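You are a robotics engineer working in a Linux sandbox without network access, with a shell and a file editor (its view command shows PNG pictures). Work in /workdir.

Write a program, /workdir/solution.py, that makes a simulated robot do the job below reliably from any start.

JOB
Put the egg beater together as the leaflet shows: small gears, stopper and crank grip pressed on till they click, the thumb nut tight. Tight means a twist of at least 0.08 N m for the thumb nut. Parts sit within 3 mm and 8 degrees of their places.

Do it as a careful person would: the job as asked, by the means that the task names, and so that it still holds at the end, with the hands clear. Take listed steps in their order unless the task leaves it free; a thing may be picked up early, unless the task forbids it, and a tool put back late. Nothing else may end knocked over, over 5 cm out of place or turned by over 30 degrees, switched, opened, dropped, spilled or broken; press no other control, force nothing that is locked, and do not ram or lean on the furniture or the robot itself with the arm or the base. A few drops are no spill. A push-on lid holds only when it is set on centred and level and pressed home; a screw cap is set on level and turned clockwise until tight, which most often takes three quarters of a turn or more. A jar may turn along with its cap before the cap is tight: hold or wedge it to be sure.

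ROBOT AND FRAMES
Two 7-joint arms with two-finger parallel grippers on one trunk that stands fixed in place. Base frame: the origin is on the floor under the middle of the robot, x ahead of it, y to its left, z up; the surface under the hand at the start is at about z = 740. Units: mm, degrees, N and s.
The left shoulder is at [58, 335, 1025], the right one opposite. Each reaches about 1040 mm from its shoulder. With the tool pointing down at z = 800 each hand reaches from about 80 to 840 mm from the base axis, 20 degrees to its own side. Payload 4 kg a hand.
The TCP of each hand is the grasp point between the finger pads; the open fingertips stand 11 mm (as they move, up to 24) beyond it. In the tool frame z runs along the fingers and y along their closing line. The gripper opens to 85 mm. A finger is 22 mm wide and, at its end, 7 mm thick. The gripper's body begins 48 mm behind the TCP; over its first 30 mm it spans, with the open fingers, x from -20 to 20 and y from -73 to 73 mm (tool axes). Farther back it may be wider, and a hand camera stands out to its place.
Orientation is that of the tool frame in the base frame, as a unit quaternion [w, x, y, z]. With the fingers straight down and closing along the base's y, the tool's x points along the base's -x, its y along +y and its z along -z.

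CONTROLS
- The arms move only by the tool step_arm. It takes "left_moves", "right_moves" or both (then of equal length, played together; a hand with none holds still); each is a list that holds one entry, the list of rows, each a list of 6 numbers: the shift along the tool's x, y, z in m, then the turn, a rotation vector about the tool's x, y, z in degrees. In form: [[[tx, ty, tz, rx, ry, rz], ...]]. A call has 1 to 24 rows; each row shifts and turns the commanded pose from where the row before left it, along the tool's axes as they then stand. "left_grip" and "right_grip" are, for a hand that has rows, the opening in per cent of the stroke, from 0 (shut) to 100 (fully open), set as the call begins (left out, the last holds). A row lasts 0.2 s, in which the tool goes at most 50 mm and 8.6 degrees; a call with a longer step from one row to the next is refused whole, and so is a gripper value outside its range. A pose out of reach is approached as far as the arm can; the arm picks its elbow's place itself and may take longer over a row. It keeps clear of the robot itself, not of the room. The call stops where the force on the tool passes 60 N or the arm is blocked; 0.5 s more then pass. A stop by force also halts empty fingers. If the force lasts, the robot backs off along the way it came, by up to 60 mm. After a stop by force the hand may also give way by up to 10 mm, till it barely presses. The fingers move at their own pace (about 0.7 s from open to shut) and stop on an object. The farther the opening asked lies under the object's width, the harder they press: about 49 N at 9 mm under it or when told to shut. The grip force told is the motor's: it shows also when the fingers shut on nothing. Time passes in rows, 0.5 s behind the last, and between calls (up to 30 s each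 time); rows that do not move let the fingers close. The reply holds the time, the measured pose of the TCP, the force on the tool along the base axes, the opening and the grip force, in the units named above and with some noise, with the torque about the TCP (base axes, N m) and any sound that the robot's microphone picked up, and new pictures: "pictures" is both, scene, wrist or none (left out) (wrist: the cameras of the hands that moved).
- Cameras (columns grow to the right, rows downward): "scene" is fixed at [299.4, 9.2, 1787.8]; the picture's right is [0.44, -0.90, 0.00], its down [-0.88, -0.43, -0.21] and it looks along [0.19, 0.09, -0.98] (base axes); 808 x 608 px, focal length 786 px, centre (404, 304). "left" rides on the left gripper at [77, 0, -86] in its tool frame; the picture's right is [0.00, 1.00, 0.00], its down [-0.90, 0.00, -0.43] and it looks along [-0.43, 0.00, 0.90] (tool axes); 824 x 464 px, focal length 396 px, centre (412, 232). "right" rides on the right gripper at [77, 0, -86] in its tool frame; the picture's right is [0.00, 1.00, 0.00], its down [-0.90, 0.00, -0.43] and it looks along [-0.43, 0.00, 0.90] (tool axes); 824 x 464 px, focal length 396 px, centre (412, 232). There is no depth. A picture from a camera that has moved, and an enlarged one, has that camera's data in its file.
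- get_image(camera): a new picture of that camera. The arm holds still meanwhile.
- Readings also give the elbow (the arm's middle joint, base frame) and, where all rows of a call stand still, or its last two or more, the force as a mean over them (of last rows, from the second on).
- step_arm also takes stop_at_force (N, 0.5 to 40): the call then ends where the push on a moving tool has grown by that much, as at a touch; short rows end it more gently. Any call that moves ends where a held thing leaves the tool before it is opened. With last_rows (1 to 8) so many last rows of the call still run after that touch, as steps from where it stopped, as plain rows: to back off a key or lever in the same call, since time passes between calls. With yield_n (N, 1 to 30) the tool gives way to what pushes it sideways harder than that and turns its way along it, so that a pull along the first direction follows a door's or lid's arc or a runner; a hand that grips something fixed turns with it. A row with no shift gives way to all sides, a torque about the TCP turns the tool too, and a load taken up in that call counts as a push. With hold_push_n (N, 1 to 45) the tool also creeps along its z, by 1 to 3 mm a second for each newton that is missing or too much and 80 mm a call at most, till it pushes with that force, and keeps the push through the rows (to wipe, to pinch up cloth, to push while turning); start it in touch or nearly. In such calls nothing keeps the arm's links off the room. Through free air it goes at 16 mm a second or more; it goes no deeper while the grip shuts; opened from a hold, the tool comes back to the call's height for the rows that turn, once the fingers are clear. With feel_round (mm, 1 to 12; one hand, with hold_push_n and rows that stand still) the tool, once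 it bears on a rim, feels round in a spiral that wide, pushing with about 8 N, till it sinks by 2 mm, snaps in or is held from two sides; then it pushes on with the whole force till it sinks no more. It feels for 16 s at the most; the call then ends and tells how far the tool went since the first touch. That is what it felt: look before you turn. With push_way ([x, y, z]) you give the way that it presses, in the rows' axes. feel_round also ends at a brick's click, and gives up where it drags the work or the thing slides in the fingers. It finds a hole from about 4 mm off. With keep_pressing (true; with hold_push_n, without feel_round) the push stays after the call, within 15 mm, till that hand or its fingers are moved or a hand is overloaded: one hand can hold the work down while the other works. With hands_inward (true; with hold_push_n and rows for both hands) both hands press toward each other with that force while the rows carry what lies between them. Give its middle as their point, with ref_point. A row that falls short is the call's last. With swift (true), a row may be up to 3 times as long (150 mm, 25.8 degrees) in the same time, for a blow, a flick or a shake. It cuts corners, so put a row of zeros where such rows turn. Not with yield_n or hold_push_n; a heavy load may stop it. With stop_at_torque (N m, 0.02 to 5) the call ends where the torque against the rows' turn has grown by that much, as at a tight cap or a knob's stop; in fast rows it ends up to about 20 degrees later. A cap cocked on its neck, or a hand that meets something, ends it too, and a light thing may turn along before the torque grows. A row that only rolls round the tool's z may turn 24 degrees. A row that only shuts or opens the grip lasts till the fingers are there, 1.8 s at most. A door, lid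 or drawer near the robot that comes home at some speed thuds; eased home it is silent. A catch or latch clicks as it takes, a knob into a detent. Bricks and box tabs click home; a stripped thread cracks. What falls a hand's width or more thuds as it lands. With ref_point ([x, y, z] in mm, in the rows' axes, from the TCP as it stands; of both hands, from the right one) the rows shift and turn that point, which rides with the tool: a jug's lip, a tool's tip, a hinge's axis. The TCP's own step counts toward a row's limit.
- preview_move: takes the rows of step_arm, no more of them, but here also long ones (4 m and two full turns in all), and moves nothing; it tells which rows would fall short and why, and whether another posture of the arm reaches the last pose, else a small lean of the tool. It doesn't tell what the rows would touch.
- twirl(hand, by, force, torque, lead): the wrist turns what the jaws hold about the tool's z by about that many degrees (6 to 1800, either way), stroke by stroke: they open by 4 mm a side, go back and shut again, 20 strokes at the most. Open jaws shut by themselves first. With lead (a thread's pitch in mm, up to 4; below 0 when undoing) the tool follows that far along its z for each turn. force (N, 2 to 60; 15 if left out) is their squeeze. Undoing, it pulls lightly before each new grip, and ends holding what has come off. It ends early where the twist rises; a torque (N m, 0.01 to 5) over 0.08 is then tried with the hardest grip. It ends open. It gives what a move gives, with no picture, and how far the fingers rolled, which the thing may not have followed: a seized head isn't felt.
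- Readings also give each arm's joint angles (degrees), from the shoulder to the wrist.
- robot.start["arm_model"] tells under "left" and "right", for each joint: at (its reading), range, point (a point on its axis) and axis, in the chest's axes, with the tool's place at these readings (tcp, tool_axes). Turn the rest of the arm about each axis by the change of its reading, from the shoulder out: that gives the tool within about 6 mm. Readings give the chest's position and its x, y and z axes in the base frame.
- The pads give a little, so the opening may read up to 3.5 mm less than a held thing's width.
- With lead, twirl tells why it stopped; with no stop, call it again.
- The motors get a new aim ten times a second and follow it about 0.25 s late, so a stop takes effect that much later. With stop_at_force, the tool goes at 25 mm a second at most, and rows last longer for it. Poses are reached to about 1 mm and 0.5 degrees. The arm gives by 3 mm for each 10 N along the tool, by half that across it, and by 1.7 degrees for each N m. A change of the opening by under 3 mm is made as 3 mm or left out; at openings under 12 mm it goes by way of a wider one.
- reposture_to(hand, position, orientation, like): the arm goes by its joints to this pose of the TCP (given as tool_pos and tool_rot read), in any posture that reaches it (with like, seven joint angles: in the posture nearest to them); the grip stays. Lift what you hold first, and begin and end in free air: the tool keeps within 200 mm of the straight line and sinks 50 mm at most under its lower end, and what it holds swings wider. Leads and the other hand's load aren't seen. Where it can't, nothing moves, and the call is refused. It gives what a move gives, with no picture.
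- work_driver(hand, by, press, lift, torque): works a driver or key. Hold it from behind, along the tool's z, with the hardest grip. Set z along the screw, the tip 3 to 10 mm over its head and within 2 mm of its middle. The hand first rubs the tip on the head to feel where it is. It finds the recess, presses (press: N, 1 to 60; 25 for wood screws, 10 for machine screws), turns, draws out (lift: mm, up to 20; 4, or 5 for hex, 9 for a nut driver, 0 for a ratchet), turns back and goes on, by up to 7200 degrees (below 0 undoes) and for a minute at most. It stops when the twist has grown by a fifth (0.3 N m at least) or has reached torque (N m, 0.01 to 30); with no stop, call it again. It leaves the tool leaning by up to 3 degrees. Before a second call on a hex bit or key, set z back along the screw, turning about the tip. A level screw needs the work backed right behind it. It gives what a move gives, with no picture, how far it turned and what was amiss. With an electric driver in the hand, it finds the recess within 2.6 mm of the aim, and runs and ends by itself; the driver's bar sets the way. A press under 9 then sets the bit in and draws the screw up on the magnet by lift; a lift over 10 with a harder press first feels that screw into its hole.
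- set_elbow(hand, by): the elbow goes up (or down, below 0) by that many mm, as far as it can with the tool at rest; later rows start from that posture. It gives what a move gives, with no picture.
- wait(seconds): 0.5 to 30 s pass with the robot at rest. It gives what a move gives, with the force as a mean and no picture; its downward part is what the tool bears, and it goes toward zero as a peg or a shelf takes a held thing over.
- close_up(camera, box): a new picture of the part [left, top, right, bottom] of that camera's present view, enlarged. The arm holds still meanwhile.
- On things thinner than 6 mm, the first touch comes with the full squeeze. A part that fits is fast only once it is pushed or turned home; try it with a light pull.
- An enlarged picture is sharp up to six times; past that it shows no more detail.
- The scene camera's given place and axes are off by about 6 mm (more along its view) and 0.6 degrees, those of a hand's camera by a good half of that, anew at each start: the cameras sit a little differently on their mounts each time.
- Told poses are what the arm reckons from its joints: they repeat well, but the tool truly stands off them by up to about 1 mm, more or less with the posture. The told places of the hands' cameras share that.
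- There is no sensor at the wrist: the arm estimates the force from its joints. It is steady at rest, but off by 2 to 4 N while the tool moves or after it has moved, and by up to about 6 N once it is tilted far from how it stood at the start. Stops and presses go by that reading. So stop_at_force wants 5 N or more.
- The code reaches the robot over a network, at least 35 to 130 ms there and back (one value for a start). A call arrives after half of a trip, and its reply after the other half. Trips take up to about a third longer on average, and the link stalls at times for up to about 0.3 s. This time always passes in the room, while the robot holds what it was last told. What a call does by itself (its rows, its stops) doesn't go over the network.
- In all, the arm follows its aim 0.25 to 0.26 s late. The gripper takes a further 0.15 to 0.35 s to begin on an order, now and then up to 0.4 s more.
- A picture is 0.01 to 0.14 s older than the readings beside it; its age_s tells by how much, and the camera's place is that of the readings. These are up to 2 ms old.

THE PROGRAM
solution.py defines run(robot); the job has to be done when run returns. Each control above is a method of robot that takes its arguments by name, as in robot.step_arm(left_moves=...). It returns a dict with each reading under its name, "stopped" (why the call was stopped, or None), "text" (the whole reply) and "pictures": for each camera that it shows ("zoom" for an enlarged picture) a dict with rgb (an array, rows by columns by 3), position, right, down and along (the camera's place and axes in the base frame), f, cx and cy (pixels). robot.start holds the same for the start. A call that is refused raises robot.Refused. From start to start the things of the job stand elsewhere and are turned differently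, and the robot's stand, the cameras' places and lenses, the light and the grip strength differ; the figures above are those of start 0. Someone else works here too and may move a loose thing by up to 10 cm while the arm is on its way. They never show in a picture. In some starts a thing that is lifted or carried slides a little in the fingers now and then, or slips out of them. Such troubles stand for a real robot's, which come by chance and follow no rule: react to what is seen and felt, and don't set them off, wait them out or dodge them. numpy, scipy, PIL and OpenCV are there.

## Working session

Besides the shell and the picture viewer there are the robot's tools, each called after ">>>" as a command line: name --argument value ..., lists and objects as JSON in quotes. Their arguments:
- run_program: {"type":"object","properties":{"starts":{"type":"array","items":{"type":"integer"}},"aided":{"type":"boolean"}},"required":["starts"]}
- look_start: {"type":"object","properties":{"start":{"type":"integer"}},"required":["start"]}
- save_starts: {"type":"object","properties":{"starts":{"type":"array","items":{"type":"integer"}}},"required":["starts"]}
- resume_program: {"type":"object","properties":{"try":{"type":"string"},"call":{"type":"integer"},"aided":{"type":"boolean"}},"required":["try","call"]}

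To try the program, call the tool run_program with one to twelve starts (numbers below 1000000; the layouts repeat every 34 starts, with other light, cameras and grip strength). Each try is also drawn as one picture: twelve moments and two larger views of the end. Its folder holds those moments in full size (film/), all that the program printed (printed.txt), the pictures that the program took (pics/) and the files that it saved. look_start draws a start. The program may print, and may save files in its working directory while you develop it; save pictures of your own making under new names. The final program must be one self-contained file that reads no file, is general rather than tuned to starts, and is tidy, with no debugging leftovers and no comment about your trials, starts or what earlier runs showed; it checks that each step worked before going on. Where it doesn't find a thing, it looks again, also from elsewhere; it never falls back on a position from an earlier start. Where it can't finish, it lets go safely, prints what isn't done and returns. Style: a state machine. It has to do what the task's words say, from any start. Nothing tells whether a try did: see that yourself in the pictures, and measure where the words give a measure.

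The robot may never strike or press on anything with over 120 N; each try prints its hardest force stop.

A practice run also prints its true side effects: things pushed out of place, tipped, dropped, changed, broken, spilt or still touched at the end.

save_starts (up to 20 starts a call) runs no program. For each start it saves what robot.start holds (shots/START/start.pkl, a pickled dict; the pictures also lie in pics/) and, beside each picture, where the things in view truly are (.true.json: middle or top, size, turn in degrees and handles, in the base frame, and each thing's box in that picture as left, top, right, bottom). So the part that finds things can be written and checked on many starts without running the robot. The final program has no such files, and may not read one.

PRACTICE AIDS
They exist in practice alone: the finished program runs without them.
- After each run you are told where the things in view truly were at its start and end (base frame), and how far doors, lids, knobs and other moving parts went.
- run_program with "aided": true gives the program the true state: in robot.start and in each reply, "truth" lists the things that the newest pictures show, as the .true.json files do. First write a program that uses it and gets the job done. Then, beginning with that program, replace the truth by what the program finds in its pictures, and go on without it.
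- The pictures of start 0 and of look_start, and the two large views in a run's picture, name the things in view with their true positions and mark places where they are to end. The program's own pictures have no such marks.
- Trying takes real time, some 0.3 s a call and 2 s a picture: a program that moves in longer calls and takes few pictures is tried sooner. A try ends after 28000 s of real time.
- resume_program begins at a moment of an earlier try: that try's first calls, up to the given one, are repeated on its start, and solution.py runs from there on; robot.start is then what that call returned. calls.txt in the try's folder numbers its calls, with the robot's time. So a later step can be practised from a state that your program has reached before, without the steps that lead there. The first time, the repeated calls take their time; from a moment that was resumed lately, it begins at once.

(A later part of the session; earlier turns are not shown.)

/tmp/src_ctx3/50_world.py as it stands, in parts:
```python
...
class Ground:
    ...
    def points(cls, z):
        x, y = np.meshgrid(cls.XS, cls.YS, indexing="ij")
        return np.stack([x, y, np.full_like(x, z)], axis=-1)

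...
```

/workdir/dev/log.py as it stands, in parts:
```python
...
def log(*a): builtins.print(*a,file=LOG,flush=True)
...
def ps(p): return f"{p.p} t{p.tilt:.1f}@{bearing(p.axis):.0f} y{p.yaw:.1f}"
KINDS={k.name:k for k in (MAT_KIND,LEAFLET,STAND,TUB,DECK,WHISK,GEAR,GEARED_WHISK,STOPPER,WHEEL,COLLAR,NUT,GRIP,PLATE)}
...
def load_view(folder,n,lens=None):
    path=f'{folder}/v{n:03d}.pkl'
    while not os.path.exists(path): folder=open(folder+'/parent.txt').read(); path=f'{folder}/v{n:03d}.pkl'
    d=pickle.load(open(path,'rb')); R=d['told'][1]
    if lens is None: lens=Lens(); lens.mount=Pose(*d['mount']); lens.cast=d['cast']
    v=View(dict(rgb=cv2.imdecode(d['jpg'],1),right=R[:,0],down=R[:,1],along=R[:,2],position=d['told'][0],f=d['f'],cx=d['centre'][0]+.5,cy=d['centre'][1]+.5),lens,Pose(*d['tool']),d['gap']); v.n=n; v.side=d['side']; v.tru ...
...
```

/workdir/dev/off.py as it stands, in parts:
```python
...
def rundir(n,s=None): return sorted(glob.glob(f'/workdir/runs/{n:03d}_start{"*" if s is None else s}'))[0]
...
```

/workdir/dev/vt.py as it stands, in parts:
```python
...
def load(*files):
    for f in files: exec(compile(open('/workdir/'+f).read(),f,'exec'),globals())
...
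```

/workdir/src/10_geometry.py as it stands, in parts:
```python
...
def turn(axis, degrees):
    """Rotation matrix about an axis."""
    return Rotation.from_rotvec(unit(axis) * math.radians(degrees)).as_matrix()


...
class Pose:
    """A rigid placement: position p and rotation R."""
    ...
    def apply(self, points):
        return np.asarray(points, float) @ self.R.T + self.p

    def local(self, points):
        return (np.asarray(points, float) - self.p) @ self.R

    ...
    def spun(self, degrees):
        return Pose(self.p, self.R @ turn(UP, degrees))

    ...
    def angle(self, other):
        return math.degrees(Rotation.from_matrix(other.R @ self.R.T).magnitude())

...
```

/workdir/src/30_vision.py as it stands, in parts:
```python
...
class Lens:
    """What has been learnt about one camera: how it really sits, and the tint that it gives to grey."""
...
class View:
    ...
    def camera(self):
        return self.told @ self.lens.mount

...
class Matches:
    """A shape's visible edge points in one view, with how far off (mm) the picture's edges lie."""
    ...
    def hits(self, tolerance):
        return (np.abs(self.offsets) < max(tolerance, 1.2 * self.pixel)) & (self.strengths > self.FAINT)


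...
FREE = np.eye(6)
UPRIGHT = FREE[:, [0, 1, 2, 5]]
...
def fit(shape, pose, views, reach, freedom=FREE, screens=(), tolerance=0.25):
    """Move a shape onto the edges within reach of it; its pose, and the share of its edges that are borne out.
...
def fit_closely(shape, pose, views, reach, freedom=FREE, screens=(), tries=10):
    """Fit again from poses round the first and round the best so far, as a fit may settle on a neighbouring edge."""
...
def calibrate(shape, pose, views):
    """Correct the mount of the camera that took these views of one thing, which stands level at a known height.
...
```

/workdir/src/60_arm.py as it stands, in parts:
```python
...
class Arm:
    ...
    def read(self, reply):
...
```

```bash
cd /workdir && cat src/40_kit.py src/45_gripper.py; cat dev/log.py; cat resume.sh build.sh lg.sh
```

```text
# ---------------------------------------------------------------------------
# The kit and what stands round it
# ---------------------------------------------------------------------------

TABLE = 740.0
MAT_THICKNESS = 8.0
MAT = TABLE + MAT_THICKNESS
MAT_HALF = np.array([170.0, 367.5])
WHISK_X = 44.0
FILLER = (69.0, -40.0)
CRANK_LENGTH = 58.0
DECK_OVER_TUB = 85.0
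THREAD_PITCH = 1.25


def mat_shape():
    shape = Shape(180)
    shape.rounded_outline(*MAT_HALF, 20, MAT_THICKNESS, 60)
    shape.block((*-MAT_HALF, 0), (*MAT_HALF, MAT_THICKNESS))
    return shape


def leaflet_shape():
    """The leaflet leans back from its foot, which lies along y."""
    shape = Shape(360)
    corners = [(0, -210, 2.4), (0, 210, 2.4), (150, 210, 262), (150, -210, 262)]
    for a, b in zip(corners, corners[1:] + corners[:1]):
        shape.line(a, b, 40)
    for step in range(12):
        shape.block((12.5 * step - 3, -215, 22 * step), (200, 215, 22 * step + 26), opaque=False)
    return shape


def stand_shape():
    shape = Shape(180)
    shape.outline(rectangle(80, 30), 69, 24)
    shape.outline(rectangle(80, 30), 63.5, 8)
    shape.block((-80, -30, 63.5), (80, 30, 69))
    shape.block((-80, -34, 0), (80, 34, 6))
    for side in (-1, 1):
        shape.bore(21.1, 63.5, 69, (40 * side, 0), 40)
        shape.block((76 * side - 4, -30, 0), (76 * side + 4, 30, 63.5))
    return shape


def tub_shape():
    shape = Shape(180)
    shape.rounded_outline(85, 55, 15, 78.5, 20)
    shape.rounded_outline(82.6, 52.6, 12.6, 78.5, 20)
    shape.rounded_outline(80, 50, 10, 0.3, 20)
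    for side in (-1, 1):
        shape.block((-85, 53.7 * side - 1.3, 0), (85, 53.7 * side + 1.3, 80), opaque=False)
        shape.block((83.7 * side - 1.3, -55, 0), (83.7 * side + 1.3, 55, 80), opaque=False)
    return shape


def plate_shape():
    """The deck's bare plate, which shows whatever is built on it. The origin is the middle of the top face."""
    shape = Shape(360)
    shape.outline(rectangle(87, 60), 0, 24)
    shape.outline(rectangle(87, 60), -4.8, 12)
    shape.block((-87, -60, -4.8), (87, 60, 0))
    return shape


def deck_shape():
    shape = plate_shape()
    shape.block((-80, -50, -11), (80, 50, -4.8), opaque=False)
    for side in (-1, 1):
        shape.bore(21, -4.8, 0, (WHISK_X * side, 0), 40)
    shape.bore(7.9, -4.8, 0, FILLER, 20)
    shape.lathe([(12, 0), (12, 4)], count=24, flank=2)
    shape.lathe([(7, 4), (7, 30.7), (6, 31.7)], count=20, rims=(1, 2), flank=8)
    shape.lathe([(4, 31.7), (4, 40.7), (3, 41.7)], count=12, rims=(2,), flank=3)
    return shape


def whisk_shape(spin_period=0):
    """The origin is under the flange; the stub points along z."""
    shape = Shape(spin_period)
    shape.lathe([(18.5, -5), (20.35, -3), (20.35, 0), (23.95, 0), (23.95, 3.7)], rims=(0, 1, 3, 4), count=48, flank=2)
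    shape.lathe([(4, 3.7), (4, 15), (3, 16)], count=16, rims=(1, 2), flank=6)
    shape.lathe([(1.9, -58), (1.9, -5)], rims=(), flank=20)
    shape.bulk([(6, -62), (13, -54), (13, -26), (11, -19), (6, -10)])
    return shape


def with_gear(shape, z):
    shape.cog(12, 12.05, 15.64, 3.9, 2.35, z, z + 12.4)
    shape.bore(4.4, z, z + 12.4, count=32)
    return shape


def stopper_shape():
    shape = Shape()
    shape.lathe([(5.9, 0), (7.6, 1.7), (7.6, 5), (12, 5), (12, 17), (11, 18)], rims=(0, 1, 3, 4))
    return shape


def wheel_shape():
    """The crank points along x."""
    shape = Shape(360)
    shape.cog(26, 28.17, 31.68, 4.3, 2.3, 0, 10.85)
    shape.lathe([(14.9, 10.85), (14.9, 18.9)], flank=2)
    shape.bore(7.41, 0, 18.9, count=32)
    shape.block((10, -6.7, 14.5), (65.8, 6.7, 18))
    for z in (14.5, 18):
        shape.line((65.8, -6.7, z), (65.8, 6.7, z), 4)
        for y in (-6.7, 6.7):
            shape.line((15, y, z), (65.8, y, z), 12)
    shape.lathe([(4, 18), (4, 31.85), (3, 32.85)], at=(CRANK_LENGTH, 0), count=16, rims=(1, 2), flank=4)
    return shape


def collar_shape():
    shape = Shape()
    shape.lathe([(12.3, 0), (13, 0.7), (13, 6.35), (12.3, 7.05)], rims=(1, 2), flank=3)
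    shape.bore(7.5, 0, 7.05, count=40)
    return shape


def nut_shape():
    shape = Shape()
    shape.lathe([(15.05, 0), (15.05, 13.5), (13.05, 15.5)], flank=3)
    shape.bore(4.5, 0, 13, mouths=(0,))
    return shape


def grip_shape():
    """The bored, narrow end is at the origin."""
    shape = Shape()
    shape.lathe([(8.4, 0), (9.03, 0.65), (9.08, 14.7), (10.3, 23.4), (11.52, 32.1), (9.5, 34.1)],
                rims=(1, 4, 5), count=32, flank=6)
    shape.bore(4.36, 0, 15, mouths=(0,))
    return shape


@dataclass(frozen=True, eq=False)
class Hold:
    """A round stretch of a part that the pads can take; they come along the axis to one of some depths.

    An endwise hold has the pads on the part's two ends instead, and its depths count from the axis. A stretch that
    is not quite round may be wider by a bulge.
    """
    width: float
    span: tuple
    depths: tuple
    leans: tuple = tuple(range(-90, 91, 10))
    penalty: float = 0.0
    from_below: bool = False
    endwise: bool = False
    bulge: float = 0.0

    def fills(self, gap):
        return self.width - 7.0 < gap < self.width + self.bulge + 3.0


@dataclass(frozen=True, eq=False)
class Kind:
    """A sort of thing; rests are the tilts at which it lies by itself on a flat top."""
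    name: str
    shape: Shape
    colours: str = ""
    rests: tuple = (0,)
    holds: tuple = ()


def end_hold(low, high, depths=(5, 1.5, -2)):
    return Hold(round(high - low), (low, high), depths, penalty=2.0, endwise=True)


SLIGHT = tuple(range(-40, 41, 10))
THREAD_HOLD = Hold(8, (32, 41), (33,))
CAGE_HOLD = Hold(26, (-50, -26), (-26, -36), (-90, -75, -60, 60, 75, 90), 2.5, from_below=True, bulge=10.0)
LOW_WHISK_HOLDS = (Hold(48, (0, 3.7), (-5,), penalty=3.0),
                   Hold(48, (0, 3.7), (8.5,), penalty=3.0, from_below=True), CAGE_HOLD)

MAT_KIND = Kind("mat", mat_shape())
LEAFLET = Kind("leaflet", leaflet_shape())
STAND = Kind("whisk stand", stand_shape())
TUB = Kind("tub", tub_shape())
PLATE = Kind("deck plate", plate_shape())
DECK = Kind("deck", deck_shape(), "wood", (0,), (Hold(14, (4, 30), (8,), SLIGHT),))
WHISK = Kind("whisk", whisk_shape(), "wood", (79,),
             (Hold(8, (4, 15), (5.2,)), *LOW_WHISK_HOLDS, end_hold(-5, 3.7, (-13.5,))))
GEAR = Kind("small gear", with_gear(Shape(30), 0), "red", (0,), (Hold(31, (0, 12), (2, 5)),))
GEARED_WHISK = Kind("whisk with its gear", with_gear(whisk_shape(30), 4), "wood red", (79, 130),
                    (Hold(31, (4, 16), (6, 9)), *LOW_WHISK_HOLDS))
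WHISKS = (WHISK, GEARED_WHISK)
STOPPER = Kind("stopper", stopper_shape(), "yellow", (0, 90),
               (Hold(24, (5, 17), (6.6, 10)), Hold(24, (5, 17), (16, 13, 21), penalty=1.0, from_below=True),
                end_hold(0, 18)))
WHEEL = Kind("crank wheel", wheel_shape(), "red", (0,),
             (Hold(30, (11, 19), (12.2,), SLIGHT), Hold(63, (0, 11), (2.5, 5), SLIGHT, 0.6)))
COLLAR = Kind("collar", collar_shape(), "grey", (0,), (Hold(26, (0.7, 6.4), (1.3, 2.6)),))
NUT = Kind("thumb nut", nut_shape(), "grey", (0, 90),
           (Hold(30, (0, 13.5), (3, 6)), Hold(30, (0, 13.5), (12, 9, 18), penalty=1.0, from_below=True),
            end_hold(0, 15.5)))
GRIP = Kind("crank grip", grip_shape(), "wood", (86, 0),
            (Hold(23, (28, 32), (16, 21)), Hold(23, (20, 28), (32.5,), penalty=1.0, from_below=True), end_hold(0, 34)))


@dataclass(eq=False)
class Thing:
    kind: Kind
    pose: Pose
    built_in: bool = False

    @property
    def shape(self):
        return self.kind.shape

    @property
    def hull(self):
        return self.pose.apply(self.shape.hull)

    @property
    def pieces(self):
        return [self.pose.apply(piece) for piece in self.shape.pieces]

    @property
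    def middle(self):
        return self.pose.apply(self.shape.middle)


# ---------------------------------------------------------------------------
# The gripper (tool frame)
# ---------------------------------------------------------------------------

STROKE = 85.0
PAD_WIDTH = 22.0
WRIST_TO_TCP = 309.0
FINGERS_DOWN = np.diag([-1.0, 1.0, -1.0])
CAMERA_IN_TOOL = Pose((77.0, 0.0, -86.0), frame((-0.4314, 0.0, 0.9021), (0.0, 1.0, 0.0)))


def fingertip(gap):
    """How far the fingertips stand beyond the TCP; they swing on links."""
    link = 57.15
    return 24.4 - link + math.sqrt(link ** 2 - (gap / 2 - 5.7) ** 2)


@functools.lru_cache(maxsize=64)
def finger_blocks(gap, play=0.0):
    """Boxes round both fingers, from their tips back to the knuckles, as they open from gap by play."""
    inner, outer, tip = gap / 2, (gap + play) / 2, fingertip(gap)
    knuckle = float(np.interp(gap + play, (0.0, 34.0, STROKE), (63.0, 68.0, 75.0)))
    one = [((-11, inner, tip - 7), (11, outer + 7.5, tip)),
           ((-11, inner, tip - 38), (11, outer + 13, tip - 7)),
           ((-14, inner + 1, tip - 42), (14, outer + 22, tip - 27)),
           ((-20, inner - 2, tip - 62), (20, outer + 33, tip - 39)),
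           ((-20, 0, -60), (20, (outer + 33 + knuckle) / 2, tip - 58)),
           ((-22, 0, -98), (22, knuckle, -48))]
    other = [((low[0], -high[1], low[2]), (high[0], -low[1], high[2])) for low, high in one]
    return np.array(one + other, float)


def behind_fingers(eye, points, gap):
    """Whether the fingers are between an eye and each of some points."""
    rays = points - eye + 1e-9
    a, b = np.transpose(finger_blocks(gap) - eye, (1, 2, 0))[..., None] / rays.T[:, None]
    enter, leave = np.minimum(a, b).max(axis=0), np.maximum(a, b).min(axis=0)
    return ((enter < leave) & (enter < 1.0) & (leave > 0.0)).any(axis=0)


@functools.lru_cache(maxsize=None)
def gripper_skin(gap, play=0.0, inset=0.0):
    """Points all over the gripper, its camera and the wrist, whose outlines are drawn wide unless they are inset."""
    parts = [box_skin(low + inset, high - inset, 4.5 if high[0] < 12 else 11.0)
             for low, high in finger_blocks(gap, play)]
    housings = [((35, -16, -145), (100, 16, -83)), ((-59, -22, -127), (-30, 22, -83)),
                ((-40, -50, -172), (82, 50, -141))]
    parts += [box_skin(np.add(low, inset), np.subtract(high, inset), 14.0) for low, high in housings]
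    parts += [ring(40.0 - inset, z, 16) for z in (-88, -104, -122)]
    parts += [ring(50.0 - inset, z, 12) for z in range(-190, -380, -30)]
    return np.vstack(parts)


# ---- dev: logging
import pickle, time, builtins, io, sys, os, traceback
LOG=open('log.txt','w') if 'OFFLINE' not in globals() else sys.stdout; T0=time.time(); CALLS=[0]; TRUTH={}; NV=[0]; STOP_AFTER=None
np.set_printoptions(precision=2,suppress=True,linewidth=220)
def log(*a): builtins.print(*a,file=LOG,flush=True)
def pack(v): return dict(jpg=cv2.imencode('.png',v.rgb)[1],told=(v.told.p,v.told.R),f=v.f,centre=v.centre,tool=(v.tool.p,v.tool.R),gap=v.gap,side=getattr(v,'side',None),mount=(v.lens.mount.p,v.lens.mount.R),cast=v.lens.cast)
def ps(p): return f"{p.p} t{p.tilt:.1f}@{bearing(p.axis):.0f} y{p.yaw:.1f}"
KINDS={k.name:k for k in (MAT_KIND,LEAFLET,STAND,TUB,DECK,WHISK,GEAR,GEARED_WHISK,STOPPER,WHEEL,COLLAR,NUT,GRIP,PLATE)}
SHAPES={id(k.shape):k for k in KINDS.values()}
class Spy:
    def __init__(s,r): s._r=r; s.start=r.start; s.Refused=r.Refused
    def __getattr__(s,n):
        f=getattr(s._r,n)
        def call(**k):
            CALLS[0]+=1
            try: r=f(**k)
            except s.Refused as e: log(f'   #{CALLS[0]} {n} REFUSED {e}'); raise
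            if 'truth' in r and r.get('pictures'): TRUTH['now']=r['truth']
            opts={a:b for a,b in k.items() if not a.endswith('_moves') and a not in('position','orientation','like','push_way','hand','ref_point')}
            if n not in('preview_move','get_image','close_up'):
                side=k.get('hand') or ('left' if 'left_moves' in k else 'right')
                extra=[l for l in r['text'].split('\n') if l.strip() and not l.startswith(('left_','right_','time','chest','truth')) and 'joints allow' not in l]
                if (opts and list(opts.values())!=[100.0] and n!='reposture_to') or r['stopped'] or extra:
                    log(f"   #{CALLS[0]} {n} {side[0]} { {a[:9]:(round(b,1) if isinstance(b,float) else b) for a,b in opts.items()} } -> {np.array(r[side+'_tool_pos'])} F{np.array(r[side+'_contact_force'])} M{np.array(r[side+'_moment'])} gap {r[side+'_finger_gap']} g{r[side+'_grasp_force']}",'STOP '+r['stopped'].split(': ')[-1][:70] if r['stopped'] and 'as was asked' not in r['stopped'] else 'TOUCH' if r['stopped'] else '',' / '.join(l for l in extra if not l.startswith('stopped in row'))[:200])
            elif n=='preview_move' and 'fall short' in r['text']: log(f'   #{CALLS[0]} preview short')
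            return r
        return call
class Saver(pickle.Pickler):
    def persistent_id(s,o):
        if isinstance(o,Kind): return ('kind',o.name)
        if isinstance(o,Spy): return ('robot',)
        if isinstance(o,BaseException): return ('class','Trouble')
        if isinstance(o,Grasp): return ('grasp',)+next((k.name,i) for k in KINDS.values() if k.holds and o.hold in k.holds for i,g in enumerate(grasps(k)) if g is o)
        if isinstance(o,View): return ('view',o.n,o.lens)
        if isinstance(o,type) and globals().get(o.__name__) is o and o.__name__ not in('Rotation',): return ('class',o.__name__)
class Loader(pickle.Unpickler):
    def persistent_load(s,i):
        if i[0]=='kind': return KINDS[i[1]]
        if i[0]=='robot': return s.robot
        if i[0]=='grasp': return grasps(KINDS[i[1]])[i[2]]
        if i[0]=='class': return globals()[i[1]]
        if i[0]=='view': return load_view(s.folder,i[1],i[2])
def load_view(folder,n,lens=None):
    path=f'{folder}/v{n:03d}.pkl'
    while not os.path.exists(path): folder=open(folder+'/parent.txt').read(); path=f'{folder}/v{n:03d}.pkl'
    d=pickle.load(open(path,'rb')); R=d['told'][1]
    if lens is None: lens=Lens(); lens.mount=Pose(*d['mount']); lens.cast=d['cast']
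    v=View(dict(rgb=cv2.imdecode(d['jpg'],1),right=R[:,0],down=R[:,1],along=R[:,2],position=d['told'][0],f=d['f'],cx=d['centre'][0]+.5,cy=d['centre'][1]+.5),lens,Pose(*d['tool']),d['gap']); v.n=n; v.side=d['side']; v.truth=d.get('truth'); return v
class FakeStart: start=pickle.load(open('/workdir/shots/0/start.pkl','rb'))
def load_state(folder,call,robot):
    l=Loader(open(f'{folder}/s{call:04d}.pkl','rb')); l.robot=robot; l.folder=folder
    name,nv,job=l.load()
    job.__dict__.setdefault('crank_settings',0); job.__dict__.setdefault('looked_over',False); job.__dict__.setdefault('deck_just_found',False); job.work.__dict__.pop('deck_seat',None)
    for s in job.work.steps:
        if s.__dict__.pop('fastened',False): setattr(s,'tight' if s.fastening=='screw' else 'engaged',True)
    for a in job.arms: a.force=np.zeros(3); a.outstretched=Arm(FakeStart,a.side,job.world).outstretched
    return name,nv,job
_look=Arm.look
def look(self,*a,**k):
    v=_look(self,*a,**k); NV[0]+=1; v.n=NV[0]; v.side=self.side
    pickle.dump(dict(pack(v),truth=TRUTH.get('now')),open(f'v{v.n:03d}.pkl','wb')); return v
Arm.look=look
QUIET=[1 if 'OFFLINE' in globals() else 0]
def spy_on(name,text):
    f=globals()[name]
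    def g(*a,**k):
        QUIET[0]+=1
        try: r=f(*a,**k)
        finally: QUIET[0]-=1
        if not QUIET[0]: log('   '+name,text(r,*a,**k))
        return r
    globals()[name]=g
def gdesc(g): t=g.holding[0]; return f"{'S' if t.angle(g.taking[0])>1 else ''}w{g.hold.width}{'b' if g.hold.from_below else ''}L{angle_between(t.axis,UP if g.hold.from_below else -UP)*(-1 if t.R[2,0]<0 else 1):.0f}"
def vs(views): return 'v'+','.join(str(v.n) for v in views[:4])
for _n in('fit','fit_closely'): spy_on(_n,lambda r,shape,pose,views,reach,freedom=FREE,*a,**k: f"{SHAPES[id(shape)].name} {vs(views)} f{freedom.shape[1]} {ps(r[0])} d{r[0].p-pose.p} a{r[0].angle(pose):.1f} ok {r[1]:.2f}")
spy_on('fit_held',lambda r,shape,pose,view: f"{SHAPES[id(shape)].name} {vs([view])} {ps(r[0])} d{r[0].p-pose.p} a{angle_between(r[0].axis,pose.axis):.1f} ok {r[1]:.2f}")
spy_on('recognise',lambda r,kind,near,spread,views,*a,**k: f"{kind.name} {vs(views)} {r[1]:.2f} {r[0] and ps(r[0].pose)}")
spy_on('find_large',lambda r,kind,*a,**k: f"{kind.name} {r[1]:.2f} {ps(r[0].pose)}")
spy_on('find_parts',lambda r,kind,*a,**k: f"{kind.name} {[(ps(t.pose),round(m,2)) for t,m in r]}")
spy_on('calibrate',lambda r,shape,pose,views: f"{ps(r[0])} {r[1]:.2f} mount {views[0].lens.mount.p} {np.degrees(Rotation.from_matrix(views[0].lens.mount.R).as_rotvec())}")
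def _state(name):
    f=getattr(Assembly,name)
    def g(self,*a):
        extra=''
        if name=='pick': p=self.plan; extra=f"{p.arm.side} cost {p.cost:.1f} {gdesc(p.grasp)} relay {self.relaying} way {p.way_out} tool-tilt {angle_between((self.part.pose@p.taking).axis,-UP):.0f}"
        if name=='recover': extra='TROUBLE '+str(self.trouble)[:200]+' at '+' '.join(f'{f.name}:{f.lineno}' for f in traceback.extract_tb(self.trouble.__traceback__)[1:] if f.name!='g')
        if name=='judge': extra=f'offset {np.array(self.work.offset(self.step))} tilt {self.part.pose.tilt:.1f} engaged {self.step.engaged} tight {self.step.tight}'
        log(f"== {name} @{CALLS[0]} t{time.time()-T0:.0f}",self.step.name if self.step else '',extra,*a)
        if not os.path.exists(f's{CALLS[0]:04d}.pkl'): Saver(open(f's{CALLS[0]:04d}.pkl','wb')).dump((name,NV[0],self))
        if STOP_AFTER and name=='next_step' and any(s.done and STOP_AFTER in s.name for s in self.work.steps): return None
        return f(self,*a)
    g.raw=f; g.__name__=name; setattr(Assembly,name,g)
for _n in 'survey calibrate look_afresh take_stock next_step search_seat search_table reseat_deck locate choose_grasp sight_tub pick lay_down carry align set_down press tighten check judge review finish recover look_it_over set_crank sight_crank leave_in_place'.split():
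    if hasattr(Assembly,_n): _state(_n)
def quiet_method(cls,name,text):
    f=getattr(cls,name)
    def g(self,*a,**k):
        QUIET[0]+=1
        try: r=f(self,*a,**k)
        finally: QUIET[0]-=1
        t=text(self,r,*a)
        if t and not QUIET[0]: log('   '+name,t)
        return r
    setattr(cls,name,g)
quiet_method(Work,'track_crank',lambda s,r,*a: s.step_for(WHEEL).done and f'{s.crank_turn():.1f}')
quiet_method(Work,'rides_on_rim',lambda s,r,*a: r and ps(s.base.pose))
quiet_method(Lookout,'still_shows',lambda s,r,t: f'{t.kind.name} {r}')
_height=Assembly.height
def height(self):
    h=_height(self); log(f'   height {h:.2f}'); return h
Assembly.height=height
def run(robot):
    try: Assembly(Spy(robot)).run()
    except Exception: log(traceback.format_exc()); builtins.print(traceback.format_exc()[-300:])
    log('real',time.time()-T0)
#!/bin/bash
# usage: resume.sh runs/NNN_startS CALL [dev files]; then call resume_program(try, CALL)
cd /workdir; d=$1; c=$2; shift; shift
cat > /tmp/resume.py <<X

def run(robot):
    folder='/workdir/$d'; open('parent.txt','w').write(folder); CALLS[0]=$c
    spy=Spy(robot); spy.start=dict(robot.start)
    name,NV[0],job=load_state(folder,$c,spy)
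    try: job.go_on(getattr(job,name))
    except Exception: log(traceback.format_exc()); builtins.print(traceback.format_exc()[-300:])
    log('real',time.time()-T0)
X
./build.sh dev/log.py /tmp/resume.py "$@"
#!/bin/bash
# usage: build.sh [dev files...]
cd /workdir; cat src/*.py "$@" > solution.py; python3 -m py_compile solution.py && wc -l solution.py
#!/bin/bash
# lg.sh run start [from-pattern] [n lines] [width]
f=/workdir/runs/$(printf %03d $1)_start$2/log.txt
sed -n "/${3:-next_step}/,\$p" $f | sed -E 's/\[ +/[/g; s/ +/ /g; s/ M\[[^]]*\]//; s/step_arm //; s/fit_closely/fc/; s/ t0.0@-?[0-9]+//; s/([0-9]\.[0-9])[0-9]/\1/g; s/; the commanded pose.*//; s/ g[0-9.]+ / /; s/(left|right)_grip?/g/' | grep -v '^== \(next_step\|choose_grasp\|carry\|set_down\)\|preview short' | uniq | head -${4:-100} | cut -c1-${5:-170}
```

```bash
cd /workdir && ls /tmp/c*.py; for f in /tmp/c2.py /tmp/c5.py /tmp/c6.py /tmp/c7.py /tmp/exp_cal.py; do echo "--- $f"; cat $f; done; cat dev/off.py; head -50 runs/056_start400/log.txt | cut -c1-200
```

```text
/tmp/c1.py
/tmp/c2.py
/tmp/c3.py
/tmp/c4.py
/tmp/c5.py
/tmp/c6.py
/tmp/c7.py
/tmp/c8.py
/tmp/c9.py
--- /tmp/c2.py
exec(open('/workdir/dev/off.py').read())
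import multiprocessing as mp
def sets(d):
    t=open(d+'/log.txt').read()
    m=re.search(r'== calibrate @(\d+)',t); n=re.search(r'== take_stock @(\d+)',t)
    if not(m and n): return
    l=Loader(open(f'{d}/s{int(m[1]):04d}.pkl','rb')); l.robot=FakeRobot(); l.folder=d; _,nv0,job=l.load()
    l=Loader(open(f'{d}/s{int(n[1]):04d}.pkl','rb')); l.robot=FakeRobot(); l.folder=d; _,nv1,job1=l.load()
    V=[load_view(d,k) for k in range(nv0+1,nv1+1)]
    for side in ('right','left'):
        W=[v for v in V if v.side==side]
        for g in ([W] if len(W)<=7 else [W[:7],W[7:]]):
            tg=min(job.world.all(DECK)+job.world.all(STAND),key=lambda t:angle_between(t.middle-g[0].told.p,g[0].told.axis))
            yield side,tg,g
def work(d):
    out=[]
    for side,tg,V in sets(d):
        lens=Lens(); lens.cast=V[0].lens.cast
        for v in V: v.lens=lens
        rng=np.random.default_rng(0); res=[]; t0=time.time()
        for k in range(10):
            lens.mount=Pose(rng.normal(size=3)*3.5*(k>0))
            p,m=calibrate(tg.shape,tg.pose,V)
            worst=min(Matches(v,tg.shape,p,2.0).hits(0.6).mean() for v in V)
            res.append((m,worst,lens.mount.p.copy(),p))
        b=max(res,key=lambda r:r[0])
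        tr=''
        if V[-1].truth:
            c=[t for t in V[-1].truth if tg.kind.name.split()[-1] in str(t.get('name',''))]
            if c: tr=np.array(next(v for k,v in c[0].items() if 'middle' in k or 'centre' in k or 'center' in k))[:2]-b[3].p[:2]
        out.append(f"{d[-12:]} {side[0]} {tg.kind.name[-5:]} n{len(V)} first {res[0][0]:.2f}/{res[0][1]:.2f} best {b[0]:.2f}/{b[1]:.2f} dm {np.linalg.norm(b[2]-res[0][2]):.1f} |m| {np.linalg.norm(b[2]):.1f} good {sum(np.linalg.norm(r[2]-b[2])<0.7 for r in res)} t{(time.time()-t0)/10:.1f} {tr}")
    return out
if __name__=='__main__':
    ds=sorted(sum([glob.glob(f'/workdir/runs/{r:03d}_*') for r in (29,33,43,45,55)],[]))
    with mp.Pool(2) as P:
        for o in P.imap(work,ds): print('\n'.join(o),flush=True)
--- /tmp/c5.py
exec(open('/workdir/dev/off.py').read())
d=rundir(55,400)
T=Pose((590,-134.6,833)).spun(-87)
for n in (54,55,56,57,58,59,63,64,65,66,67,68,72,73,74,75):
    v=load_view(d,n); lens=Lens(); lens.cast=v.lens.cast; v.lens=lens
    q,m=fit_closely(DECK.shape,T.shifted((4,-1,2)),[v],10.0,UPRIGHT)
    print(v.n,v.side,q.p-T.p,round(q.yaw-T.yaw,2),round(m,2),'in cam',v.told.R.T@(q.p-T.p),'axis',v.told.axis,'right',v.told.R[:,0],'tool',v.tool.axis)
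print()
T=Pose((671.5,-366,748)).spun(93)
for n in range(1,49):
    v=load_view(d,n); lens=Lens(); lens.cast=v.lens.cast; v.lens=lens
    if v.f>400: continue
    for K,T in ((STAND,Pose((671.5,-366,748)).spun(93)),(DECK,Pose((641,139,759)).spun(21))):
        if v.frames(T.p[None])[0] and (n<9 or n>22):
            q,m=fit_closely(K.shape,T,[v],10.0,UPRIGHT)
            if m>.7: print(v.n,v.side,K.name,q.p-T.p,round(q.yaw-T.yaw,2),round(m,2),'in cam',v.told.R.T@(q.p-T.p),'axis',v.told.axis,'right',v.told.R[:,0])
--- /tmp/c6.py
exec(open('/workdir/dev/off.py').read())
d=rundir(55,400)
S=Pose((671.5,-366,748)).spun(93); D0=Pose((641,139,759)).spun(21); D1=Pose((590,-134.6,833)).spun(-87)
data=[]
for ns,K,T in (((6,7,8,9,10,11,12,13,14,15,40,41,42,47,48),STAND,S),((8,40,42),DECK,D0),((54,55,56,57,58,59,63,64,65,66,67,68),DECK,D1)):
    for n in ns:
        v=load_view(d,n); lens=Lens(); lens.cast=v.lens.cast; v.lens=lens
        q,m=fit_closely(K.shape,T.shifted((4,-2,3)),[v],10.0,UPRIGHT)
        q,m=fit(K.shape,q,[v],1.5,FREE)
        M=Matches(v,K.shape,q,1.0); h=M.hits(0.5)
        P=q.local(M.points[h]); uv=v.project(M.points[h])
        data.append((n,v,T.apply(P),uv))
def res(x,mask,sub):
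    x=x*mask; out=[]
    for n,v,P,uv in sub:
        cam=v.told@Pose(x[:3],Rotation.from_rotvec(x[3:6],degrees=True).as_matrix())
        q=cam.local(P+x[8:11]); a=q[:,:2]/q[:,2:]
        a=a*(1+x[6]+x[7]*(a**2).sum(1,keepdims=True))
        out.append((a*v.f+v.centre-uv)*q[:,2:]/v.f)
    return out
for name,mask in (('mount',[1]*6+[0]*5),('+f',[1]*7+[0]*4),('+k',[1]*8+[0]*3),('mount+shift',[1]*6+[0,0,1,1,1])):
    mask=np.array(mask,float)
    r=least_squares(lambda x:np.concatenate([o.ravel() for o in res(x,mask,data)]+[x*1e-3]),np.zeros(11))
    o=res(r.x,mask,data)
    print(name,np.round(r.x,3).tolist(),'rms',np.sqrt(np.mean(np.concatenate(o)**2)).round(2))
    print('   ',[(n,round(float(np.sqrt((a**2).mean())),1)) for (n,*_),a in zip(data,o)])
--- /tmp/c7.py
exec(open('/workdir/dev/off.py').read())
import json
from PIL import Image
def picview(path,gap=85.0):
    j=json.load(open(path+'.json')); j['rgb']=np.array(Image.open(path+'.png').convert('RGB'))
    axes=np.column_stack([j['right'],j['down'],j['along']]); cam=Pose(j['position'],Rotation.from_matrix(axes).as_matrix())
    v=View(j,Lens(),cam@CAMERA_IN_TOOL.inverse(),gap); v.n=os.path.basename(path); return v
if __name__=='__main__':
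  for r,ns,ps_ in ((rundir(55,388),(35,36,37),('054_start388',('143_right','146_zoom','154_zoom'))),(rundir(55,400),(51,52,53),('054_start400',('160_left','163_zoom','171_zoom')))):
    for n,p in zip(ns,ps_[1]):
        v=load_view(r,n); w=picview(f'/workdir/runs/{ps_[0]}/pics/{p}')
        print(n,v.tool.p,round(v.tool.yaw,1),'|',p,w.tool.p,round(w.tool.yaw,1))
--- /tmp/exp_cal.py
def _ts(self):
    pickle.dump({k:v for k,v in self.robot.start.items() if k!='pictures'},open('start.pkl','wb'))
    for arm in self.arms[::-1]:
        for target in self.world.all(DECK)+self.world.all(STAND):
            log('EXTRA',arm.side,target.kind.name,NV[0]+1)
            for slant,azimuth,roll,distance in Lookout.CALIBRATION_LOOKS:
                with contextlib.suppress(OutOfReach):
                    move_to_view(arm,target.middle,distance,towards(slanted(slant,azimuth),roll),target); arm.look(); log(NV[0],arm.joints)
    return None
Assembly.calibrate=_ts
# offline: exec(open('/workdir/dev/off.py').read())
OFFLINE=True
exec(open('/workdir/dev/vt.py').read()); load_all(); load('dev/log.py')
class FakeRobot:
    Refused=RuntimeError
    def __init__(s,n=0): s.start=pickle.load(open(f'/workdir/shots/{n%34}/start.pkl','rb'))
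def rundir(n,s=None): return sorted(glob.glob(f'/workdir/runs/{n:03d}_start{"*" if s is None else s}'))[0]
def state(d,call): return load_state(d,call,FakeRobot())[2]
def show(views,things,out='/workdir/v/a.png',cols=2,scale=1.0,tol=0.3): mont([draw(v,[(t.shape,t.pose) for t in things],tol) for v in views],out,cols,scale,[v.n for v in views])
import re
def stock(d):
    l=Loader(open(d+'/stock.pkl','rb')); l.robot=FakeRobot(); l.folder=d; job=l.load()[2]
    for m in list(re.finditer(r'fit (deck|whisk stand) v\[(.*?)\] L',open(d+'/log.txt').read())):
        th=job.world.the(KINDS[m[1]]); V=[load_view(d,n) for n in eval(m[2])]; lens=job.arms[V[0].side=='right'].lens
        for v in V: v.lens=lens
        th.pose=calibrate(th.shape,Pose((*th.pose.p[:2],759 if th.kind is DECK else 748)).spun(th.pose.yaw),V)[0]
    return job
def cases(kinds=None,runs=(14,)):
    for d in sorted(sum([glob.glob(f'/workdir/runs/{r:03d}_*') for r in runs],[])):
        if not os.path.exists(d+'/parts.pkl'): continue
        job=stock(d)
        for name,t,ns in pickle.load(open(d+'/parts.pkl','rb')):
            if kinds is None or KINDS[name] in kinds:
                V=[load_view(d,n) for n in ns]
                for v in V: v.lens=job.arms[v.side=='right'].lens
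                yield d,job,KINDS[name],t,V
== survey @0 t0 deck on the tub 
   #1 preview short
   find_large mat 0.88 [ 557.89 -135.56  740.  ] t0.0@0 y3.5
   find_large mat 0.71 [ 557.84 -135.64  740.  ] t0.0@0 y3.5
   find_large leaflet 0.99 [798.13 -18.75 740.  ] t0.0@0 y5.1
   find_large whisk stand 0.77 [ 672.62 -372.48  748.  ] t0.0@0 y93.8
   find_large deck 0.87 [639.01 139.94 759.  ] t0.0@0 y20.9
   find_large tub 0.75 [ 588.57 -136.47  748.  ] t0.0@0 y94.0
EXTRA right deck 9
9 [ 39.9  50.9 -23.1  51.3  41.1  68.2 -64.2]
10 [  74.4   51.6   18.    90.6   73.6   36.7 -127.4]
11 [ 28.1  62.6 -42.8  44.3  44.1  70.3   4.2]
12 [ 10.7  65.3 -60.5  45.6  34.8  69.   44.4]
13 [ 19.8  66.  -60.3  48.3  52.8  73.3  96.3]
   #47 preview short
14 [  29.2   52.8  -21.2   51.3   20.7   65.7 -113.7]
15 [ 36.8  67.6 -27.4  28.6  33.6  79.9 -50.5]
EXTRA right whisk stand 16
16 [-31.7  30.5 -39.4  93.9  30.   38.7 -19.2]
17 [  0.7  26.    9.8 122.7  43.5 -12.1 -39.5]
18 [-20.8  46.9 -43.5  80.   46.1  59.8  33.8]
19 [-36.4  65.  -62.6  46.2  28.   88.1  87. ]
20 [-42.   61.6 -72.1  74.3  50.5  71.6 132.5]
   #70 preview short
21 [-24.4  40.9 -20.2  73.8   5.1  57.2 -58.9]
22 [ -4.8  45.5 -16.4  73.9  29.2  58.7 -48.4]
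EXTRA left deck 23
23 [ 45.1  27.6  29.9  95.6  -6.9  36.  -16. ]
24 [ 71.7  45.8  45.8 135.8 -12.5 -34.6 -35.5]
25 [ 24.3  38.1  17.5  86.4 -21.   46.1 -64.7]
26 [  40.8   62.3   36.4   35.4   -7.7   97.  -109.6]
27 [  50.    50.8   47.6   72.8  -24.7   66.1 -162.9]
   #95 preview short
28 [24.9 42.8 -7.5 69.  19.  63.5 28.3]
29 [  4.8  42.6 -11.5  80.9  -3.6  46.8  17.2]
EXTRA left whisk stand 30
30 [ 53.   56.9   5.5  43.6   3.4  41.2 -24.5]
31 [ 76.6  71.1  35.6  43.2  17.9  38.4 -54.5]
32 [ 50.9  63.6   7.1  43.6  -6.7  34.6 -52.9]
33 [ 65.6  67.8  30.8  30.5  -3.1  54.8 -96.4]
34 [50.7 64.3 -4.4 42.4 15.2 35.6 36.5]
35 [53.1 66.6  1.3 26.6  7.7 52.3  6.5]
36 [ 48.   69.8   0.   29.8  -1.9  44.9 -19.1]
real 151.75905871391296
```

```bash
cd /workdir && cat > /tmp/j1.py <<'X'
exec(open('/workdir/dev/off.py').read())
from scipy.optimize import least_squares
def readlog(d):
    sets=[]; found={}
    for l in open(d+'/log.txt'):
        m=re.match(r'\s+find_large (deck|whisk stand) \S+ \[(.*?)\] .* y(\S+)',l)
        if m: found[m[1]]=Pose(np.array(m[2].split(),float)).spun(float(m[3]))
        m=re.match(r'EXTRA (\w+) (.*) (\d+)',l)
        if m: sets.append((m[1],m[2],[]))
        m=re.match(r'(\d+) \[(.*)\]',l)
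        if m: sets[-1][2].append((int(m[1]),np.array(m[2].split(),float)))
    return found,sets
def axes(model,side,q):
    M=model[side]; T=Pose(); out=[]
    for at,p,a,qq in zip(M['at'],M['point'],M['axis'],q):
        out.append((T.apply(p),T.R@np.array(a)))
        R=turn(a,qq-at); T=T@Pose(np.array(p)-R@np.array(p),R)
    return out,T
for s in (400,113):
    d=rundir(56,s); st=pickle.load(open(d+'/start.pkl','rb')); found,sets=readlog(d)
    chest=Pose(st['chest position'],np.array(st['chest axes']).T)
    if s==400: print({k:(v if k!='range' else '') for k,v in st['arm_model']['right'].items()})
    out={}
    for side,name,vs_ in sets:
        K=KINDS[name]; V=[load_view(d,n) for n,_ in vs_]; lens=Lens()
        for v in V: v.lens=lens
        T,m=calibrate(K.shape,found[name],V)
        print(s,side,name,ps(T),round(m,2),lens.mount.p,np.degrees(Rotation.from_matrix(lens.mount.R).as_rotvec()))
        for v,(n,q) in zip(V,vs_):
            P,mm=fit_closely(K.shape,T,[v],5.0,UPRIGHT); P,mm=fit(K.shape,P,[v],1.5,FREE)
            M=Matches(v,K.shape,P,1.0); h=M.hits(0.5)
            ax,Tt=axes(st['arm_model'],side,q)
            ax=[(chest.apply(p),chest.R@a) for p,a in ax]
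            tcp=chest.apply(Tt.apply(st['arm_model'][side]['tcp']))
            print('    ',n,round(mm,2),P.p-T.p,round(P.angle(T),2),'fk err',round(float(np.linalg.norm(tcp-v.tool.p)),1))
            # keep the edge points with normals, in camera frame
            pts=M.points[h]+M.normals[h]*M.offsets[h][:,None]
            out.setdefault(side,[]).append(dict(n=n,name=name,local=P.local(M.points[h]),cam_n=M.normals[h]@v.camera.R,cam_p=v.camera.local(pts),told=(v.told.p,v.told.R),ax=ax,T=(T.p,T.R),merit=mm,q=q))
    pickle.dump(out,open(f'/tmp/j{s}.pkl','wb'))
X
time python3 /tmp/j1.py
```

```text
{'at': [-38.14, 33.23, -81.54, 80.16, 33.06, 93.55, 140.98], 'range': '', 'point': [[60.0, -330.0, -128.4], [56.7, -334.2, 0.0], [143.4, -410.4, 176.0], [230.5, -477.6, 355.4], [387.6, -341.5, 372.1], [469.2, -274.2, 378.8], [469.6, -274.3, 211.4]], 'axis': [[0.0, 0.0, 1.0], [0.6175, 0.7866, 0.0], [-0.431, 0.3384, -0.8365], [-0.5599, 0.6267, 0.542], [-0.7709, -0.6338, -0.0634], [-0.635, 0.7725, -0.0029], [-0.0029, 0.0013, 1.0]], 'slides': [False, False, False, False, False, False, False], 'tcp': [470.0, -274.5, 69.3], 'tool_axes': [[-1.0, -0.007, -0.0029], [-0.007, 1.0, -0.0013], [0.0029, -0.0013, -1.0]]}
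400 right deck [645.54 139.1  759.  ] t0.0@0 y21.4 0.8 [-0.72 -3.15  1.92] [-0.29 -0.31 -0.01]
     9 0.94 [ 0.33 -0.18  1.52] 0.38 fk err 0.5
     10 0.94 [ 0.22 -0.59  3.13] 0.26 fk err 0.9
     11 0.9 [-0.17 -0.14  0.38] 0.31 fk err 0.7
     12 0.91 [-0.2  -0.2  -1.19] 0.68 fk err 1.1
     13 0.93 [-0.57  0.35 -0.09] 0.84 fk err 0.6
     14 0.85 [0.8  0.2  1.12] 0.93 fk err 0.2
     15 0.89 [-0.59  0.18  1.08] 0.54 fk err 0.4
400 right whisk stand [ 674.33 -369.24  748.  ] t0.0@0 y93.7 0.73 [-1.35 -2.39  1.77] [-0.23 -0.17 -0.08]
     16 0.88 [ 0.08 -1.44 -0.02] 0.64 fk err 0.6
     17 0.91 [ 2.2  -1.45  2.32] 1.03 fk err 0.4
     18 0.93 [-0.36 -0.51 -0.57] 0.34 fk err 0.5
     19 0.84 [ 1.52  0.48 -1.98] 1.36 fk err 0.6
     20 0.96 [-0.14  0.85 -2.42] 0.78 fk err 0.3
     21 0.96 [ 1.33 -0.46  0.64] 0.78 fk err 0.4
     22 0.95 [0.22 0.34 0.87] 0.32 fk err 1.1
400 left deck [642.2  139.44 759.  ] t0.0@0 y20.9 0.9 [-0.62 -4.72  3.99] [-0.19  0.11  0.11]
     23 0.92 [ 0.06 -0.07  0.21] 0.28 fk err 0.5
     24 0.9 [0.59 0.06 0.46] 0.19 fk err 0.6
     25 0.86 [-0.25 -0.41 -0.18] 0.11 fk err 0.6
     26 0.9 [-0.07  0.43  0.09] 0.18 fk err 0.1
     27 0.93 [-0.21 -0.05  0.29] 0.07 fk err 0.7
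     28 0.88 [-0.    0.49 -0.27] 0.09 fk err 0.8
     29 0.92 [-0.33 -0.24 -0.35] 0.04 fk err 0.5
400 left whisk stand [ 673.13 -366.31  748.  ] t0.0@0 y93.4 0.94 [-0.85 -4.46  4.06] [-0.08  0.19  0.01]
     30 0.92 [0.32 0.31 0.28] 0.27 fk err 0.6
     31 0.97 [ 0.52 -0.19  0.18] 0.33 fk err 0.8
     32 0.97 [-0.26 -0.32  0.  ] 0.09 fk err 1.0
     33 0.93 [-0.04  0.2   0.27] 0.18 fk err 0.5
     34 0.96 [-0.26 -0.16 -0.13] 0.28 fk err 0.6
     35 0.91 [ 0.21 -0.27 -0.14] 0.48 fk err 0.6
     36 0.91 [ 0.02 -0.02 -0.2 ] 0.1 fk err 0.7
113 right deck [699.13  88.58 759.  ] t0.0@0 y93.8 0.83 [ 0.1  -1.84  2.11] [-0.04  0.02  0.03]
     9 0.92 [0.11 0.13 0.89] 0.29 fk err 0.6
     10 0.9 [-0.83  1.35 -0.92] 0.24 fk err 0.6
     11 0.92 [0.79 0.41 0.11] 0.09 fk err 0.4
     12 0.89 [ 0.08 -0.2  -0.2 ] 0.26 fk err 0.4
     13 0.91 [ 0.2  -0.22 -0.37] 0.17 fk err 0.9
     14 0.91 [-0.71 -0.2   0.  ] 0.05 fk err 0.5
     15 0.93 [-0.03  0.03 -0.06] 0.07 fk err 0.6
113 right whisk stand [ 709.74 -324.22  748.  ] t0.0@0 y91.0 0.78 [-1.08 -1.59  2.13] [0.05 0.3  0.07]
     16 0.89 [ 0.53 -0.22  0.03] 0.69 fk err 0.6
     17 0.97 [ 0.46  2.77 -0.55] 0.19 fk err 0.3
     18 0.93 [1.29 0.35 0.55] 0.41 fk err 0.8
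     19 0.86 [ 0.78 -0.55 -0.69] 0.94 fk err 0.6
     20 0.96 [ 0.46  0.19 -0.3 ] 0.18 fk err 0.3
     21 0.95 [-1.33 -0.43 -0.45] 0.44 fk err 0.7
     22 0.93 [-0.16 -0.4  -0.07] 0.37 fk err 1.1
113 left deck [700.09  88.93 759.  ] t0.0@0 y93.8 0.9 [-0.08 -3.29  3.9 ] [-0.09  0.17 -0.13]
     23 0.94 [0.14 0.02 0.41] 0.48 fk err 0.8
     24 0.9 [0.99 0.22 0.27] 0.39 fk err 0.2
     25 0.96 [-0.15 -0.5   0.31] 0.4 fk err 1.0
     26 0.89 [-0.24  0.25  0.2 ] 0.39 fk err 0.8
     27 0.9 [-0.07 -0.03 -0.21] 0.27 fk err 0.9
     28 0.94 [-0.33  0.55  0.16] 0.35 fk err 0.9
     29 0.9 [-0.02 -0.22  0.17] 0.24 fk err 0.6
113 left whisk stand [ 710.88 -324.74  748.  ] t0.0@0 y90.9 0.94 [ 0.21 -2.91  4.66] [ 0.1   0.15 -0.01]
     30 0.93 [ 0.3  -0.07 -0.27] 0.37 fk err 1.0
     31 0.96 [ 0.72  0.31 -0.23] 0.16 fk err 1.0
     32 0.95 [-0.05 -0.66 -0.49] 0.14 fk err 0.7
     33 0.92 [ 0.38 -0.18 -0.32] 0.31 fk err 0.9
     34 0.96 [-0.04  0.08 -0.08] 0.31 fk err 0.6
     35 0.9 [-0.21 -0.1   0.01] 0.12 fk err 0.4
     36 0.9 [-0.22 -0.44 -0.16] 0.09 fk err 0.4
real	0m9.341s
user	0m10.156s
sys	0m0.131s
```

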